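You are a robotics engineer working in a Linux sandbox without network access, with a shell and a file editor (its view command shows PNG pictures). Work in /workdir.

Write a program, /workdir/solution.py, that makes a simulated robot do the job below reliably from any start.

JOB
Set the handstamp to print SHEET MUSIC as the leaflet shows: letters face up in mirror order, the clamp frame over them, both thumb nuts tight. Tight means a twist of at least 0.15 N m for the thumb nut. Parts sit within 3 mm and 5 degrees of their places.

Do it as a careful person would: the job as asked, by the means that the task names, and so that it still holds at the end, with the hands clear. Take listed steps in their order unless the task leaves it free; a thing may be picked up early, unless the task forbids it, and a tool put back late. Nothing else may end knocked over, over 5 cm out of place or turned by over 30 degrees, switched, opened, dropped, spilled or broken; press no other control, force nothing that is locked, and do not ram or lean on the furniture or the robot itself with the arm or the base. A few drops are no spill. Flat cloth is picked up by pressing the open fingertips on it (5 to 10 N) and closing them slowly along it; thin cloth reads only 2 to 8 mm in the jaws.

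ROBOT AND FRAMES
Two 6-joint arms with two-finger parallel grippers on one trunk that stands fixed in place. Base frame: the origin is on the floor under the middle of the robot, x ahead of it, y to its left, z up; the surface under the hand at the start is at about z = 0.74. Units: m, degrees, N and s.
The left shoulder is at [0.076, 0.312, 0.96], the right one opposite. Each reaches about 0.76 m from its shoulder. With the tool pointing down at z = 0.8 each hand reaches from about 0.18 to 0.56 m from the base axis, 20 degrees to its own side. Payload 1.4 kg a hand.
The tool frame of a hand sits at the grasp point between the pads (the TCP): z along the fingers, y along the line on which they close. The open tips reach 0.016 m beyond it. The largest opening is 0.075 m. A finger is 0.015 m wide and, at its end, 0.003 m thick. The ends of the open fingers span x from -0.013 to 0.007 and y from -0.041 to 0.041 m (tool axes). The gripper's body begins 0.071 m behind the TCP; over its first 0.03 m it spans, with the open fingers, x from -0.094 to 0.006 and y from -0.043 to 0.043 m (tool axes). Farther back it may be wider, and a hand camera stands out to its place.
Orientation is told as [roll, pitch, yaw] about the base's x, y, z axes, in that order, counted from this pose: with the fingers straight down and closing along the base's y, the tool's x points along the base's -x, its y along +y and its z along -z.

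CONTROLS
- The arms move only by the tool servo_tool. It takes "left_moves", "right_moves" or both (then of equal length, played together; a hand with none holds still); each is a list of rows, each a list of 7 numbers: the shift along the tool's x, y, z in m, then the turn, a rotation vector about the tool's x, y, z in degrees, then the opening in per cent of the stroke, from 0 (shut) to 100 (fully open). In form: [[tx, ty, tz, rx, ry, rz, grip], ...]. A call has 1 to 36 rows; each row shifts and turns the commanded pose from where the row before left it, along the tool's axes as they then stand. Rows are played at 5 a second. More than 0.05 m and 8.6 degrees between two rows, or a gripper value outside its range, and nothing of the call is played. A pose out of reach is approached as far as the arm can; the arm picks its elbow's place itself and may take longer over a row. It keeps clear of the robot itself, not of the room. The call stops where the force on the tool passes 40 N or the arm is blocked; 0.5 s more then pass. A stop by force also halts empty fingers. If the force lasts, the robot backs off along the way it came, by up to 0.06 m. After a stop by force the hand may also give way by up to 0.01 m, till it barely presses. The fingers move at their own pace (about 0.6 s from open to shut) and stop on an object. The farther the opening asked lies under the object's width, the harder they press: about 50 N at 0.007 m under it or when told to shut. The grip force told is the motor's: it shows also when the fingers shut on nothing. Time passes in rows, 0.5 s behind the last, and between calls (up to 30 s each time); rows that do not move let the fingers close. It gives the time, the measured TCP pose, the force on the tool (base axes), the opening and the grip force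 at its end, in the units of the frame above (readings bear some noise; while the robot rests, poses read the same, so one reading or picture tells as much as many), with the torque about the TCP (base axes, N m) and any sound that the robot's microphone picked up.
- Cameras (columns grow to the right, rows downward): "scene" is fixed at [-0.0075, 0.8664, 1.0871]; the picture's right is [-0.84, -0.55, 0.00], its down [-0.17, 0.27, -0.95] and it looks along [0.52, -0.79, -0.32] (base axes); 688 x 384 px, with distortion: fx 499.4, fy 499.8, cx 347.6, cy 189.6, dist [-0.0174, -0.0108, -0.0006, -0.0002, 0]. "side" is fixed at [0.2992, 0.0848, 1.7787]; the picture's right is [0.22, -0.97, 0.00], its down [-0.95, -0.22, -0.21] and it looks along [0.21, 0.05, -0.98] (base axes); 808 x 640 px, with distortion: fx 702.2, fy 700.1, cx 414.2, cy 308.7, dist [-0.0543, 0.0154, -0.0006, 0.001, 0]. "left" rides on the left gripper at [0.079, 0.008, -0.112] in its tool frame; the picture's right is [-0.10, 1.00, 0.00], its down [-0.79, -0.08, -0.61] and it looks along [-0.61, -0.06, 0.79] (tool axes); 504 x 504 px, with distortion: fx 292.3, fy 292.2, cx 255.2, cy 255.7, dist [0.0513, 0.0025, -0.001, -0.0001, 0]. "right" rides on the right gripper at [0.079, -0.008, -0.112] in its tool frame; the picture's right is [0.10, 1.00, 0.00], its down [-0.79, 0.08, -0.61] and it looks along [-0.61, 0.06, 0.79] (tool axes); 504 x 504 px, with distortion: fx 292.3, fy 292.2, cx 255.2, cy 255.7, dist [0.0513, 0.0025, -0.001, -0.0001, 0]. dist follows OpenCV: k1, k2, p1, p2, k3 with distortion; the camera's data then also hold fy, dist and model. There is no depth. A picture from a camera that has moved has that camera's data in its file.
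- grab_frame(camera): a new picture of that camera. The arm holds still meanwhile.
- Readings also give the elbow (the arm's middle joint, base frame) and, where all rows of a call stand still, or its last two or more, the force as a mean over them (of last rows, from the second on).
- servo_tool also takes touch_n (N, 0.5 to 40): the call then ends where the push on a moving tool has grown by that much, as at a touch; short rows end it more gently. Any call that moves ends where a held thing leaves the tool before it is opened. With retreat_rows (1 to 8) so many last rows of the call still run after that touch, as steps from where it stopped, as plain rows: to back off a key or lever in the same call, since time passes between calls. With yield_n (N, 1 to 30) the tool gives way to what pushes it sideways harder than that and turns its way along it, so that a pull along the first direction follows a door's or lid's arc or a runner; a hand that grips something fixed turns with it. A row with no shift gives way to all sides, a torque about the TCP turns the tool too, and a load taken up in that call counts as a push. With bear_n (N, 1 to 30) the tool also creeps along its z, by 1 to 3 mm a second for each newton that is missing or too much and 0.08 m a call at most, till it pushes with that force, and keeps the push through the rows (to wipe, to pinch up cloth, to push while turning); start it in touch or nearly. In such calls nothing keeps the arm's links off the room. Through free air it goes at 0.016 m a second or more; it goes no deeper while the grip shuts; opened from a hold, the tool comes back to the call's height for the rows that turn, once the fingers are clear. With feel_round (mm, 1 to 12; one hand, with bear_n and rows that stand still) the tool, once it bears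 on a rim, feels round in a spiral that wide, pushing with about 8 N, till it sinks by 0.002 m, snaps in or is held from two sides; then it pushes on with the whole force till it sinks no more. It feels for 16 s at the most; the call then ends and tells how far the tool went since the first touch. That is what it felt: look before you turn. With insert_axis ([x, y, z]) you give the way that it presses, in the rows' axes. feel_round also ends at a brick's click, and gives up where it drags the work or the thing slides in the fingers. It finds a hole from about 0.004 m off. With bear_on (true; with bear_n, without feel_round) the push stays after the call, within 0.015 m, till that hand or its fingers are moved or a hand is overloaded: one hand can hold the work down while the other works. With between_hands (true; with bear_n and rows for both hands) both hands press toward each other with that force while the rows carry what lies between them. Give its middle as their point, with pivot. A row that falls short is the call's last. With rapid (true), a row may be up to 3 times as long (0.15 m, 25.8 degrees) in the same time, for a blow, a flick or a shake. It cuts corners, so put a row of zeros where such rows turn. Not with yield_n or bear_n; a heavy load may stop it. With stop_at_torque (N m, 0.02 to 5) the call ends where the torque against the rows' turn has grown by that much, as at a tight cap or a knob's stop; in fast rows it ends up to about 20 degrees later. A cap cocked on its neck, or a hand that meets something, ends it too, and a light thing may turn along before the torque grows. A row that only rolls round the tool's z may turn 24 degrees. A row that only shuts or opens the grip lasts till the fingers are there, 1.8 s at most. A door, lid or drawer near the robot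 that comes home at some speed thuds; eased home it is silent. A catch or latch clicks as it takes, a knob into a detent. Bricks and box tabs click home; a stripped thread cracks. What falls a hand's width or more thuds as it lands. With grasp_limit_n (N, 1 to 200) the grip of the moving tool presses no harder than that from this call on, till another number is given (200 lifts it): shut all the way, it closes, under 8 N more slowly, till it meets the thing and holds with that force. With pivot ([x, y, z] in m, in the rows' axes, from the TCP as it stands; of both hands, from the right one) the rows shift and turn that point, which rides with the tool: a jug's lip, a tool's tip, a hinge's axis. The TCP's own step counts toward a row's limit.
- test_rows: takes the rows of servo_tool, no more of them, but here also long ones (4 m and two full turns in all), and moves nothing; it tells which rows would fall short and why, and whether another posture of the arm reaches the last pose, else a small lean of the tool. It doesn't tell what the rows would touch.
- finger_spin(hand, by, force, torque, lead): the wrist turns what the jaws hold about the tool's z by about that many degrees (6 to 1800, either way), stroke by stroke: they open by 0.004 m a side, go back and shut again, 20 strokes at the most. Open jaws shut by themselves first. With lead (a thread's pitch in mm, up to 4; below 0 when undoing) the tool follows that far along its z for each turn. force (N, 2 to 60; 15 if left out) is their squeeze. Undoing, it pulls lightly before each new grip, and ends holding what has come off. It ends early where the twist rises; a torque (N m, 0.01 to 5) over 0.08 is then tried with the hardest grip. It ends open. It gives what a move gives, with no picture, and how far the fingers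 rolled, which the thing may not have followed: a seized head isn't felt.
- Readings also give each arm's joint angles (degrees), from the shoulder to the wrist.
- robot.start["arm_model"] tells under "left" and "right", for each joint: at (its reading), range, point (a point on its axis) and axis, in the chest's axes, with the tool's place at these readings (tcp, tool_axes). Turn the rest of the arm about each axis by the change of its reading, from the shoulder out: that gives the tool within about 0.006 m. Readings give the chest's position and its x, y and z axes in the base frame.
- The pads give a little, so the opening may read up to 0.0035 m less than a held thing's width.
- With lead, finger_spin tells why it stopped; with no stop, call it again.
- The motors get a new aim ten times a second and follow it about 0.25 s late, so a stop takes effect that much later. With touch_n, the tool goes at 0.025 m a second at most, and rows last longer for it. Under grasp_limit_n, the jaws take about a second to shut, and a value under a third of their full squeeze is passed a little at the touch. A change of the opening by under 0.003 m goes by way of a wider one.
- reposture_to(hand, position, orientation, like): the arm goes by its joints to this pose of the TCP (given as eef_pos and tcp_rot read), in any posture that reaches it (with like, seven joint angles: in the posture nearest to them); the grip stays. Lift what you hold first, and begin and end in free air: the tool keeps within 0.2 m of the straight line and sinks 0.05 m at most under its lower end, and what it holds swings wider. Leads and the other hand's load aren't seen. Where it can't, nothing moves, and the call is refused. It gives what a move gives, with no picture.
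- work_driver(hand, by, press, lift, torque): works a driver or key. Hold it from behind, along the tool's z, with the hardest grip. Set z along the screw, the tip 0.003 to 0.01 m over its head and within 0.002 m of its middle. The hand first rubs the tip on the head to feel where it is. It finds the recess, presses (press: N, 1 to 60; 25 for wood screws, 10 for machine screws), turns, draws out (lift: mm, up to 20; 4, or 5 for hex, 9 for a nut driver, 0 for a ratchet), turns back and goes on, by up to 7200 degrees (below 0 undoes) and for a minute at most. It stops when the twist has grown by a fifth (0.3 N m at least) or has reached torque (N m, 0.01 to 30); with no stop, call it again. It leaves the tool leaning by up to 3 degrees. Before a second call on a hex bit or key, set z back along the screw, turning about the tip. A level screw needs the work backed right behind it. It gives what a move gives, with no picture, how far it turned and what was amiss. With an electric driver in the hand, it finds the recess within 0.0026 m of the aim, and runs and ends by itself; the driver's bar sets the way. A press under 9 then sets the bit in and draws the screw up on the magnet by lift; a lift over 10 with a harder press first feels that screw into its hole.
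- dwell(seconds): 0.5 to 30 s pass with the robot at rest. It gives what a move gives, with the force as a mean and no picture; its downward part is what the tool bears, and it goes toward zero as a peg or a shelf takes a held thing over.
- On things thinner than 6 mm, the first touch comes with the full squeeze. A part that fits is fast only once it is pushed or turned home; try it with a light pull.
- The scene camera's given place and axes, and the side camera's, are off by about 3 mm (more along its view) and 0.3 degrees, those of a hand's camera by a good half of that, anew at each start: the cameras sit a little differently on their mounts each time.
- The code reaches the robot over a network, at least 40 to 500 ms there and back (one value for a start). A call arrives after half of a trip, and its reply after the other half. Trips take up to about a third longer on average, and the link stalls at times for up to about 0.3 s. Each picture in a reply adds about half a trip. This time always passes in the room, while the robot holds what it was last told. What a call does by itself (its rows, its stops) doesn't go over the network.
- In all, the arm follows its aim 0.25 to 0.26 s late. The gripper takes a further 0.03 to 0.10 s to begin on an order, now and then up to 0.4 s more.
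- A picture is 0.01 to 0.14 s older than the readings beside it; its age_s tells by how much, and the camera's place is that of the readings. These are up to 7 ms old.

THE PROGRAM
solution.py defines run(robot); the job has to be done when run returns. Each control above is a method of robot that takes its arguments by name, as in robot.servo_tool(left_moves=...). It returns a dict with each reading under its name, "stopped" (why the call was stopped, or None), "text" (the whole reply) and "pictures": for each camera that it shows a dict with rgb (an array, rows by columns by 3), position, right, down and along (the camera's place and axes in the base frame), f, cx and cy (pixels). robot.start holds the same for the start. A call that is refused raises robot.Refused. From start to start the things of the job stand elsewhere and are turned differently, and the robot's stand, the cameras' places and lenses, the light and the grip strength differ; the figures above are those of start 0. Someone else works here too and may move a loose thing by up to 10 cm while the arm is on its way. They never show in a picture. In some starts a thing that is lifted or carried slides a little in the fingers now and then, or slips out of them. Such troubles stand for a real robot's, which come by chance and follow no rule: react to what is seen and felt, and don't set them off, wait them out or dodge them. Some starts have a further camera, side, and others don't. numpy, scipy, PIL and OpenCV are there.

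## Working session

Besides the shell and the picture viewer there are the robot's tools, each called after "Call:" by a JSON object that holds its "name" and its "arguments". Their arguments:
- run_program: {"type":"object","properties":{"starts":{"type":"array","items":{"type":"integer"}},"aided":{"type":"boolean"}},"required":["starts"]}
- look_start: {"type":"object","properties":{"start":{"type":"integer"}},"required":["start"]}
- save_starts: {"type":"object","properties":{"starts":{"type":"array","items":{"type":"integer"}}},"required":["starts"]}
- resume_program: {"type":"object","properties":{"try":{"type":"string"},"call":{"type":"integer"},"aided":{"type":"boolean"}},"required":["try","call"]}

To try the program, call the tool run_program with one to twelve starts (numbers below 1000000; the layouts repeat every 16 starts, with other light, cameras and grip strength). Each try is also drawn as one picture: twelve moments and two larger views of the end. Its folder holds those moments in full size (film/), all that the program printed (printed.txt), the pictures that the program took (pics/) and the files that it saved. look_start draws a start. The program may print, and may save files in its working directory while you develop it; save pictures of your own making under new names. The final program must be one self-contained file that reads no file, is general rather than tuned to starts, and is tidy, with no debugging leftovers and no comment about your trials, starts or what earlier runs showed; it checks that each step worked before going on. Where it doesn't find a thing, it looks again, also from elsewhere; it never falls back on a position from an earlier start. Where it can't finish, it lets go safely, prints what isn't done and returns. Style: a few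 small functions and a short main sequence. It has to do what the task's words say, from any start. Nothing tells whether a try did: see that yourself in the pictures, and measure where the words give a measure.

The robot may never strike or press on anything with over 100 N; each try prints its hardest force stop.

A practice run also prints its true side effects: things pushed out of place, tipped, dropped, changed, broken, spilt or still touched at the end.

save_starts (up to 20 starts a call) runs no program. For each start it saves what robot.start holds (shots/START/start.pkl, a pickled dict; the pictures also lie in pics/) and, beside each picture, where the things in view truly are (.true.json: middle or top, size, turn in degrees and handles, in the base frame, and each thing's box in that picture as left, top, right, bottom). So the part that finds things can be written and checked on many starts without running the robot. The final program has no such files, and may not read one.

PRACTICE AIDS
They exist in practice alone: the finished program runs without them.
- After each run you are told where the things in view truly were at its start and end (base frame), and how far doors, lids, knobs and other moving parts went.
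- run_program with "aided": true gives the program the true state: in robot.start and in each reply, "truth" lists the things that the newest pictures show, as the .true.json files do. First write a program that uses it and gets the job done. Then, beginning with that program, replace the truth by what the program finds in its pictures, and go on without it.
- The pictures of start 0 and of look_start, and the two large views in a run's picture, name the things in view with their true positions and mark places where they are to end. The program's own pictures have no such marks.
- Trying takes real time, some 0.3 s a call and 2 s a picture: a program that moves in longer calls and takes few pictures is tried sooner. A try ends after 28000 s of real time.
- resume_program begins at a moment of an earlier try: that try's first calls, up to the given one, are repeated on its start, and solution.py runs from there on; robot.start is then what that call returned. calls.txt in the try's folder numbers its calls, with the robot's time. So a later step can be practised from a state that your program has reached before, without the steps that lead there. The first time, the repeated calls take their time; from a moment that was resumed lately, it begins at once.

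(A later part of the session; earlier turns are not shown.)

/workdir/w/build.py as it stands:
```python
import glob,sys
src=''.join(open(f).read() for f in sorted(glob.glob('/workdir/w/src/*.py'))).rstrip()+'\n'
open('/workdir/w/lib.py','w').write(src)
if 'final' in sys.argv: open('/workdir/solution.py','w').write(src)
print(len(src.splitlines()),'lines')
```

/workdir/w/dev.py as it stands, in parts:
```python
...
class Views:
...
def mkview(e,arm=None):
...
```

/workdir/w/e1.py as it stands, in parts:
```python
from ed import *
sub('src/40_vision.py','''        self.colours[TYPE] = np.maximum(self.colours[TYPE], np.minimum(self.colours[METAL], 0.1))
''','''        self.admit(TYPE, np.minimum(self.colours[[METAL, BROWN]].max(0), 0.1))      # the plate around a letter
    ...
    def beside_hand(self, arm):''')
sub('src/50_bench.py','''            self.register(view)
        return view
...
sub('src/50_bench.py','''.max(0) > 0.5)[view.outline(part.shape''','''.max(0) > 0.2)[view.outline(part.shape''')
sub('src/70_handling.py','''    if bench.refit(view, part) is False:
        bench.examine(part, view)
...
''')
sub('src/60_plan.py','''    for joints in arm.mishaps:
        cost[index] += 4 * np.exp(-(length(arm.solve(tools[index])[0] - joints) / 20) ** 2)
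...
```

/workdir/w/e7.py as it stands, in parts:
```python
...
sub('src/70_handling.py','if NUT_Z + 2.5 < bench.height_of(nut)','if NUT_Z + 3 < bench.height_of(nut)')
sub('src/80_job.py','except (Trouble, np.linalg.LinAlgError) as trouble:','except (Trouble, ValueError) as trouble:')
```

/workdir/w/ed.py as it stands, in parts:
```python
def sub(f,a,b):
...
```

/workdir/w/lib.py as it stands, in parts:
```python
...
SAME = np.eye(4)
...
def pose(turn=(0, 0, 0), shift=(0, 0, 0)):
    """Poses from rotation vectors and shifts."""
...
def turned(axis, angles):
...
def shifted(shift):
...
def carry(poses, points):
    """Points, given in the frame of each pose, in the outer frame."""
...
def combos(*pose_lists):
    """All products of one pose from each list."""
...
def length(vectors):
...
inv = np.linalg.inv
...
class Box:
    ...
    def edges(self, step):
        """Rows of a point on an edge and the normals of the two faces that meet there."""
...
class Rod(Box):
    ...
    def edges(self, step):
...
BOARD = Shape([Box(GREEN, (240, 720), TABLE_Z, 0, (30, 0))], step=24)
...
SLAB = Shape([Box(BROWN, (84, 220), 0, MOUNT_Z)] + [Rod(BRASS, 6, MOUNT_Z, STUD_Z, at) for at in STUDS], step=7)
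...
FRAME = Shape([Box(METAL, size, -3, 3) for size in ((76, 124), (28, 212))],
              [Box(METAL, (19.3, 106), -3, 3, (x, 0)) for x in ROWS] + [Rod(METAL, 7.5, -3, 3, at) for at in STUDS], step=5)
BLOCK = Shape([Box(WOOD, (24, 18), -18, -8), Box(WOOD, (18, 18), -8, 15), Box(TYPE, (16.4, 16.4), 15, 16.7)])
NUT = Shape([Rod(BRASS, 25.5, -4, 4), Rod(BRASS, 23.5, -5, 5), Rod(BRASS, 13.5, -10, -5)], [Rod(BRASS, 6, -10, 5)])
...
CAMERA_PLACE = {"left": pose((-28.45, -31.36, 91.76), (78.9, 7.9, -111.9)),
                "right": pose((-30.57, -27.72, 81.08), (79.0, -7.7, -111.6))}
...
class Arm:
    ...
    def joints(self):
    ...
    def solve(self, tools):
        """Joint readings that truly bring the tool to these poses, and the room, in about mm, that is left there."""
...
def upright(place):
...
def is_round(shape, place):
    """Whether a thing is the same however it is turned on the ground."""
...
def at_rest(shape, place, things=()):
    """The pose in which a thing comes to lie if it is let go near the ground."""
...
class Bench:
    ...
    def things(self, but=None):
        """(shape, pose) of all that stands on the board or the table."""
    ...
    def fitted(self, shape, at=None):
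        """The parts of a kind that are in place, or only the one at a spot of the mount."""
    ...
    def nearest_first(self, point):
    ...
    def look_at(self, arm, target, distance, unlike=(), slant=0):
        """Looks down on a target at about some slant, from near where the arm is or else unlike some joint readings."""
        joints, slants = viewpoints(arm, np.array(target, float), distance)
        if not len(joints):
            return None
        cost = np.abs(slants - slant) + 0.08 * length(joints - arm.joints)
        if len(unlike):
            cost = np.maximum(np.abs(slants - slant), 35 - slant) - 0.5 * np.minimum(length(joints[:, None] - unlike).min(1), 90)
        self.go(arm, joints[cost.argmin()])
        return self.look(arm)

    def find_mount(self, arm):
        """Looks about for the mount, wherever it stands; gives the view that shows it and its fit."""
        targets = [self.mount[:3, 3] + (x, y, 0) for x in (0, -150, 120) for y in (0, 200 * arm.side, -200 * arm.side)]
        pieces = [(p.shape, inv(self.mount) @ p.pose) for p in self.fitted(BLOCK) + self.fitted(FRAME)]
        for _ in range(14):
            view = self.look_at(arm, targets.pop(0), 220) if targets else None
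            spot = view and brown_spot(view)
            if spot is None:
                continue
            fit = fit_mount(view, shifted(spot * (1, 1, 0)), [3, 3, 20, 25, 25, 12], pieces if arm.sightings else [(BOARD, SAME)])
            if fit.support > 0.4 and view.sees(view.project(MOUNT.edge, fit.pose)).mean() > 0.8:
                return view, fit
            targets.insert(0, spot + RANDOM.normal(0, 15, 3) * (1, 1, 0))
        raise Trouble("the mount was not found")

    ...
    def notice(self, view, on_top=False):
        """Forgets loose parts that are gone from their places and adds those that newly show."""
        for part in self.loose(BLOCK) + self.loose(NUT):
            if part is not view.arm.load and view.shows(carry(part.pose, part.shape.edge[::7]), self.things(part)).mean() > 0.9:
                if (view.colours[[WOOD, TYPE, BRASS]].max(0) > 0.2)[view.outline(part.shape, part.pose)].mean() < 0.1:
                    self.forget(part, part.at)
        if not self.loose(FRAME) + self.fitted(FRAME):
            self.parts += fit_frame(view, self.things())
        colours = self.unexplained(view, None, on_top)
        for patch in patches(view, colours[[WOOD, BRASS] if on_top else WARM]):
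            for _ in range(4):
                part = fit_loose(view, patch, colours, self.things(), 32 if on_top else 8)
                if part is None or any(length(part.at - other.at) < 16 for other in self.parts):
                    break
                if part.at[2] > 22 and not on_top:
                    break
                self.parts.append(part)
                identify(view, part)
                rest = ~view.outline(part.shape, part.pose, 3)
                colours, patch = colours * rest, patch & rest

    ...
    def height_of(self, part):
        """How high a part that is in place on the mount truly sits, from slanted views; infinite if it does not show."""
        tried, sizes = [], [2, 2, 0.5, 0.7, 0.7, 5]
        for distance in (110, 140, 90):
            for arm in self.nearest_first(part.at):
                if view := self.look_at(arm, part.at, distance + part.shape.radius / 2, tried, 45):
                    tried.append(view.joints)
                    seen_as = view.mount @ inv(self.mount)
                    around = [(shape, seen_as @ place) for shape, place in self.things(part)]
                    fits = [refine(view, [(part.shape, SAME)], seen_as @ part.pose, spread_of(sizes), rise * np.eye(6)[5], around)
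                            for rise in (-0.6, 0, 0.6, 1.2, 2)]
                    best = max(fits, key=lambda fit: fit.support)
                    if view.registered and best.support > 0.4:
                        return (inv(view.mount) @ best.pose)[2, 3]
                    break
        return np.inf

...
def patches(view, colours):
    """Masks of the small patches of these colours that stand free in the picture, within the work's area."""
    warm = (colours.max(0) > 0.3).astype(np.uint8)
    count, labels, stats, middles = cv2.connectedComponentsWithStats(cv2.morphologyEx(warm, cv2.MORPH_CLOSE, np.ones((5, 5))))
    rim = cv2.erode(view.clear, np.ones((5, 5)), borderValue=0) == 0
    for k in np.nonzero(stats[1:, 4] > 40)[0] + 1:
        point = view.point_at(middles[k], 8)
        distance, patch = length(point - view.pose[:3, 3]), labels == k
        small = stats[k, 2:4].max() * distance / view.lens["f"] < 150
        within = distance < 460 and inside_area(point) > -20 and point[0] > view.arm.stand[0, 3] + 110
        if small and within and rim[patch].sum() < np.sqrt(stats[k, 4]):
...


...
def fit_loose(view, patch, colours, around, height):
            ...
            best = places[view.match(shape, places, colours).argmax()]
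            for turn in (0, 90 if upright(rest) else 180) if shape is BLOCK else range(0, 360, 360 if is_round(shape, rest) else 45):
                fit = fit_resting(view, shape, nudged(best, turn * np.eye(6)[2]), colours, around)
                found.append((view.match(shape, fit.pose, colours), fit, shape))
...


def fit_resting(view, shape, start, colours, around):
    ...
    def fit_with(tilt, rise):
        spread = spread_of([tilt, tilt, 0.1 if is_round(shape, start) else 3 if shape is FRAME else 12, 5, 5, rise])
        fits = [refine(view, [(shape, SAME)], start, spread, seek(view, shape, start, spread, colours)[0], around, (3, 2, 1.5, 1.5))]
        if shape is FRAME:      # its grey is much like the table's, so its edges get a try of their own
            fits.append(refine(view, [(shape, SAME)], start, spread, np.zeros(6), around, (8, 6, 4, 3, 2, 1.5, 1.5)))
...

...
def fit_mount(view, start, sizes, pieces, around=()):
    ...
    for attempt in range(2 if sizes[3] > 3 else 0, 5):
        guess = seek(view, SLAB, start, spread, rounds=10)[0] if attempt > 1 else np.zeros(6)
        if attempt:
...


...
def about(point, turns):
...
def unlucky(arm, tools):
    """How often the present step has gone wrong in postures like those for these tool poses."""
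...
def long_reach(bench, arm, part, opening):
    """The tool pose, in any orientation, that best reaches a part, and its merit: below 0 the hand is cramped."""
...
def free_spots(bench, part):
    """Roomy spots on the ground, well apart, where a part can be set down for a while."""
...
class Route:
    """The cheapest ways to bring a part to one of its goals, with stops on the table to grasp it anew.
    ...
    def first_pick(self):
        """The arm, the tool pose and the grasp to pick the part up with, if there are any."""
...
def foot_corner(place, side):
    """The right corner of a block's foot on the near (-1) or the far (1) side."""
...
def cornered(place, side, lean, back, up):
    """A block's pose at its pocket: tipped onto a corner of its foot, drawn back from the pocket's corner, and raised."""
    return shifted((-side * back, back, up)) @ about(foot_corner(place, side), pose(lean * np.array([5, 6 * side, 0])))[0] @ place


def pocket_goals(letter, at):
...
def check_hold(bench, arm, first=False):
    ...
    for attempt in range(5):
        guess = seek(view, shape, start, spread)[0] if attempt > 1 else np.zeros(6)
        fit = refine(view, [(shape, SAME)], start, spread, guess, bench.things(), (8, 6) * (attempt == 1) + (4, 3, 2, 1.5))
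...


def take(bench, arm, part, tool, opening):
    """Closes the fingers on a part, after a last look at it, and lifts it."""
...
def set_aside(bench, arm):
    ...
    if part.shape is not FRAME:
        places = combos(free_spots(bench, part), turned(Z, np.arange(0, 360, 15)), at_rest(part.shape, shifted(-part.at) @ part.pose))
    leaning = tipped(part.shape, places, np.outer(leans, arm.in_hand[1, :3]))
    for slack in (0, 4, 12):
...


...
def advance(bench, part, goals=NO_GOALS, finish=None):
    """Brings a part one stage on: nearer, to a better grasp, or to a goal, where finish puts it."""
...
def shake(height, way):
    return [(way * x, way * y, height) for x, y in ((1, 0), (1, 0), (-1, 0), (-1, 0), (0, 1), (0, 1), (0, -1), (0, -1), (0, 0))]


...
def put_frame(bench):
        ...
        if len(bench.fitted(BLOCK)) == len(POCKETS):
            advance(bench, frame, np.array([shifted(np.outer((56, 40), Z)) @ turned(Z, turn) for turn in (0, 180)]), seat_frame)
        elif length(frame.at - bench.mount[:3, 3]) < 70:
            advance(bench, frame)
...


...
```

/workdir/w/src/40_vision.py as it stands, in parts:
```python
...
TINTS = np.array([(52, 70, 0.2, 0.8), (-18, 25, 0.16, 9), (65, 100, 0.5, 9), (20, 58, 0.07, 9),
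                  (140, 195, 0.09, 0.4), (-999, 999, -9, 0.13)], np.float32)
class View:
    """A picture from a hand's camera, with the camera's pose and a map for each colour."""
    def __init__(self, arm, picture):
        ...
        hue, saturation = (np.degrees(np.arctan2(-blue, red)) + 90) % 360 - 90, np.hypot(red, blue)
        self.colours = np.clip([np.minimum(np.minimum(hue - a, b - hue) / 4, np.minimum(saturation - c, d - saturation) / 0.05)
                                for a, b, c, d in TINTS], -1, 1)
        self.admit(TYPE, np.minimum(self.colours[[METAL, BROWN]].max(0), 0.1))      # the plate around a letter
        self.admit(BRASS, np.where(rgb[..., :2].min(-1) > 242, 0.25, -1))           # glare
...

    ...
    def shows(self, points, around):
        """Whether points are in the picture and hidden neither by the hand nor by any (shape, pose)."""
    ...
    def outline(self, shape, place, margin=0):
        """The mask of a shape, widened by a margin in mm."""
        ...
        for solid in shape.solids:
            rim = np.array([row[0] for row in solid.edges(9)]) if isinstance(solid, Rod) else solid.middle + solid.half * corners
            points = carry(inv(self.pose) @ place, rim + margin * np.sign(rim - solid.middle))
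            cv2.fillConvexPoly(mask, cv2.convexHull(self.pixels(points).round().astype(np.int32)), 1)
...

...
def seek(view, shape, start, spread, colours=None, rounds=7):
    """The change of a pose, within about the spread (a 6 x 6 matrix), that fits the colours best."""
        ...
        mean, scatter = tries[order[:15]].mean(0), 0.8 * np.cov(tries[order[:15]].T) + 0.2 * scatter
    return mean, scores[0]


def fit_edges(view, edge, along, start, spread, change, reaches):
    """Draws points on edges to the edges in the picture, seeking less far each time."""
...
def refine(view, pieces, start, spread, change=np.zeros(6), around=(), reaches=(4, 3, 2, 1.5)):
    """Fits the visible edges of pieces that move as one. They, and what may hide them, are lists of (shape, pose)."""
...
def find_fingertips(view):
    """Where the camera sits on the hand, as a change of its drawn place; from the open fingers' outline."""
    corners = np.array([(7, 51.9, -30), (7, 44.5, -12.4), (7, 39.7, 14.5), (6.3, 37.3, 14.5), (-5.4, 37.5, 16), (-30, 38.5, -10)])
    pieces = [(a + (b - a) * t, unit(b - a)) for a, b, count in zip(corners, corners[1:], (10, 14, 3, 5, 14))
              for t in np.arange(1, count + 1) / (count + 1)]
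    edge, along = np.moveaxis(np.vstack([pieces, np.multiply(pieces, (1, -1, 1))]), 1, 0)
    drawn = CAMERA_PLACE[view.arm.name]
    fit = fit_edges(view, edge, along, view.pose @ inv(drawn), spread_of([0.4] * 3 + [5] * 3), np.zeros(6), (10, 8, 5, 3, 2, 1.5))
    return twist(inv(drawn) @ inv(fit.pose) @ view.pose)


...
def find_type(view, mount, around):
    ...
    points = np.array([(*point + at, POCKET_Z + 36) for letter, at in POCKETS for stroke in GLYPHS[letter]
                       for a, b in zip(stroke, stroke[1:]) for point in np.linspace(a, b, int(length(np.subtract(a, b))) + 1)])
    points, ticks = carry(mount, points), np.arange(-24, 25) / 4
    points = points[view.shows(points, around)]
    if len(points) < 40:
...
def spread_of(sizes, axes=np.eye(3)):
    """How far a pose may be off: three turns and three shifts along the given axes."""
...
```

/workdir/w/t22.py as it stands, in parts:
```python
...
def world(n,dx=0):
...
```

```bash
cd /workdir/w; cp lib.py lib_pre.py; cat > e2.py <<'EOF'
from ed import *
V,B,P,H,J=('src/'+n for n in ('40_vision.py','50_bench.py','60_plan.py','70_handling.py','80_job.py'))
sub(V,'''        self.colours = np.clip([np.minimum(np.minimum(hue - a, b - hue) / 4, np.minimum(saturation - c, d - saturation) / 0.05)
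                                for a, b, c, d in TINTS], -1, 1)
''','''        margins = [((hue - a) / 4, (b - hue) / 4, (saturation - c) / 0.05, (d - saturation) / 0.05) for a, b, c, d in TINTS]
        self.colours = np.clip(np.min(margins, 1), -1, 1)
''')
sub(V,'''            rim = np.array([row[0] for row in solid.edges(9)]) if isinstance(solid, Rod) else solid.middle + solid.half * corners
''','''            rim = np.array(solid.edges(9))[:, 0] if isinstance(solid, Rod) else solid.middle + solid.half * corners
''')
sub(V,'''    corners = np.array([(7, 51.9, -30), (7, 44.5, -12.4), (7, 39.7, 14.5), (6.3, 37.3, 14.5), (-5.4, 37.5, 16), (-30, 38.5, -10)])
''','''    corners = np.array([(7, 51.9, -30), (7, 44.5, -12.4), (7, 39.7, 14.5),
                        (6.3, 37.3, 14.5), (-5.4, 37.5, 16), (-30, 38.5, -10)])
''')
sub(V,'''    drawn = CAMERA_PLACE[view.arm.name]
    fit = fit_edges(view, edge, along, view.pose @ inv(drawn), spread_of([0.4] * 3 + [5] * 3), np.zeros(6), (10, 8, 5, 3, 2, 1.5))
''','''    drawn, spread = CAMERA_PLACE[view.arm.name], spread_of([0.4] * 3 + [5] * 3)
    fit = fit_edges(view, edge, along, view.pose @ inv(drawn), spread, np.zeros(6), (10, 8, 5, 3, 2, 1.5))
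''')
sub(V,'''                       for a, b in zip(stroke, stroke[1:]) for point in np.linspace(a, b, int(length(np.subtract(a, b))) + 1)])
''','''                       for a, b in zip(stroke, stroke[1:])
                       for point in np.linspace(a, b, int(length(np.subtract(a, b))) + 1)])
''')
sub(B,'''            cost = np.maximum(np.abs(slants - slant), 35 - slant) - 0.5 * np.minimum(length(joints[:, None] - unlike).min(1), 90)
''','''            apart = length(joints[:, None] - unlike).min(1)
            cost = np.maximum(np.abs(slants - slant), 35 - slant) - 0.5 * np.minimum(apart, 90)
''')
sub(B,'''        pieces = [(p.shape, inv(self.mount) @ p.pose) for p in self.fitted(BLOCK) + self.fitted(FRAME)]
        for _ in range(14):''','''        pieces = [(p.shape, inv(self.mount) @ p.pose) for p in self.fitted(BLOCK) + self.fitted(FRAME)]
        pieces = pieces if arm.sightings else [(BOARD, SAME)]
        for _ in range(14):''')
sub(B,'''[3, 3, 20, 25, 25, 12], pieces if arm.sightings else [(BOARD, SAME)])''','''[3, 3, 20, 25, 25, 12], pieces)''')
sub(B,'''            if part is not view.arm.load and view.shows(carry(part.pose, part.shape.edge[::7]), self.things(part)).mean() > 0.9:
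''','''            shown = view.shows(carry(part.pose, part.shape.edge[::7]), self.things(part))
            if part is not view.arm.load and shown.mean() > 0.9:
''')
sub(B,'''        tried, sizes = [], [2, 2, 0.5, 0.7, 0.7, 5]
''','''        tried, spread = [], spread_of([2, 2, 0.5, 0.7, 0.7, 5])
''')
sub(B,'''seen_as @ part.pose, spread_of(sizes), rise''','''seen_as @ part.pose, spread, rise''')
sub(B,'''    warm = (colours.max(0) > 0.3).astype(np.uint8)
    count, labels, stats, middles = cv2.connectedComponentsWithStats(cv2.morphologyEx(warm, cv2.MORPH_CLOSE, np.ones((5, 5))))
''','''    warm = cv2.morphologyEx((colours.max(0) > 0.3).astype(np.uint8), cv2.MORPH_CLOSE, np.ones((5, 5)))
    _, labels, stats, middles = cv2.connectedComponentsWithStats(warm)
''')
sub(B,'''            for turn in (0, 90 if upright(rest) else 180) if shape is BLOCK else range(0, 360, 360 if is_round(shape, rest) else 45):
''','''            turns = (0, 90 if upright(rest) else 180) if shape is BLOCK else range(0, 1 if is_round(shape, rest) else 360, 45)
            for turn in turns:
''')
sub(B,'''        fits = [refine(view, [(shape, SAME)], start, spread, seek(view, shape, start, spread, colours)[0], around, (3, 2, 1.5, 1.5))]
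''','''        guess = seek(view, shape, start, spread, colours)
        fits = [refine(view, [(shape, SAME)], start, spread, guess, around, (3, 2, 1.5, 1.5))]
''')
sub(V,'''    return mean, scores[0]
''','''    return mean
''')
sub(B,'''seek(view, SLAB, start, spread, rounds=10)[0]''','''seek(view, SLAB, start, spread, rounds=10)''')
sub(H,'''seek(view, shape, start, spread)[0]''','''seek(view, shape, start, spread)''')
sub(P,'''    return shifted((-side * back, back, up)) @ about(foot_corner(place, side), pose(lean * np.array([5, 6 * side, 0])))[0] @ place
''','''    tip = about(foot_corner(place, side), pose(lean * np.array([5, 6 * side, 0])))[0]
    return shifted((-side * back, back, up)) @ tip @ place
''')
sub(H,'''        places = combos(free_spots(bench, part), turned(Z, np.arange(0, 360, 15)), at_rest(part.shape, shifted(-part.at) @ part.pose))
''','''        rest = at_rest(part.shape, shifted(-part.at) @ part.pose)
        places = combos(free_spots(bench, part), turned(Z, np.arange(0, 360, 15)), rest)
''')
sub(H,'''    return [(way * x, way * y, height) for x, y in ((1, 0), (1, 0), (-1, 0), (-1, 0), (0, 1), (0, 1), (0, -1), (0, -1), (0, 0))]
''','''    """Offsets that go some way to each side in turn, and back to the middle."""
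    return np.vstack([np.repeat([X, -X, Y, -Y], 2, 0), 0 * X]) * way + height * Z
''')
sub(J,'''            advance(bench, frame, np.array([shifted(np.outer((56, 40), Z)) @ turned(Z, turn) for turn in (0, 180)]), seat_frame)
''','''            advance(bench, frame, shifted(np.outer((56, 40), Z)) @ turned(Z, (0, 180))[:, None], seat_frame)
''')
EOF
python3 e2.py; python3 build.py; grep -n "seek(" lib.py; grep -c '.\{127,\}' lib.py; cat > t88.py <<'EOF'
from dev import *
import lib_pre as old, t22
print(np.allclose(shake(4,2),old.shake(4,2)), np.allclose(shifted(np.outer((56, 40), Z)) @ turned(Z, (0, 180))[:, None], np.array([shifted(np.outer((56, 40), Z)) @ turned(Z, turn) for turn in (0, 180)])))
print(np.allclose(pocket_goals('S',(20,0)),old.pocket_goals('S',(20,0))))
e=Views('050_start52')[93]; v=mkview(e); w=old.View(v.arm,e['picture']); print(v.colours.dtype,w.colours.dtype,np.abs(v.colours-w.colours).max(), (v.outline(NUT,shifted((-102,285,4)),3)==w.outline(old.NUT,shifted((-102,285,4)),3)).all())
b=t22.world(11); p=max(b.parts,key=lambda p:length(p.at)); arm=b.nearest_first(p.at)[0]
for k in range(5):
    t0=time.time(); m,a,T=long_reach(b,arm,p,44); j=arm.solve(T)[0]; arm.mishaps.append(j); print(round(m,1),j.round(),round(time.time()-t0,1))
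print(Route(b,p,pocket_goals('S',(20,0))).first_pick() is not None)
EOF
OMP_NUM_THREADS=1 python3 t88.py; OMP_NUM_THREADS=1 python3 t86.py 050 43 52
```

```text
1788 lines
506:def seek(view, shape, start, spread, colours=None, rounds=7):
1043:        guess = seek(view, shape, start, spread, colours)
1077:        guess = seek(view, SLAB, start, spread, rounds=10) if attempt > 1 else np.zeros(6)
1381:        guess = seek(view, shape, start, spread) if attempt > 1 else np.zeros(6)
0
True True
True
float32 float32 0.0 True
13.0 [-17.  36. 108.  14.  78. -26.] 0.6
13.0 [ -5.  41. 100.  29. 127.  74.] 0.6
13.0 [ -9.  31. 127. -17. 110.  23.] 0.6
13.0 [-22.  33. 138. -42.  67. -17.] 0.6
13.0 [-17.  44.  90.  42.  70. -81.] 0.6
True
43 found 11 / 12 read 5 ['NUT~thumb nu 1mm 32/0', 'BLOCK~letter s 17mm 89/0'] 15
52 found 12 / 12 read 10 [] 29
```

```bash
cd /workdir/w; python3 build.py final; rm -rf src_051; cp -r src src_051; cp ../solution.py final_051.py; cd ..; python3 -c "import solution; print(solution.run)"; rm -rf __pycache__
```

```text
1788 lines
<function run at 0x7f978df17920>
```

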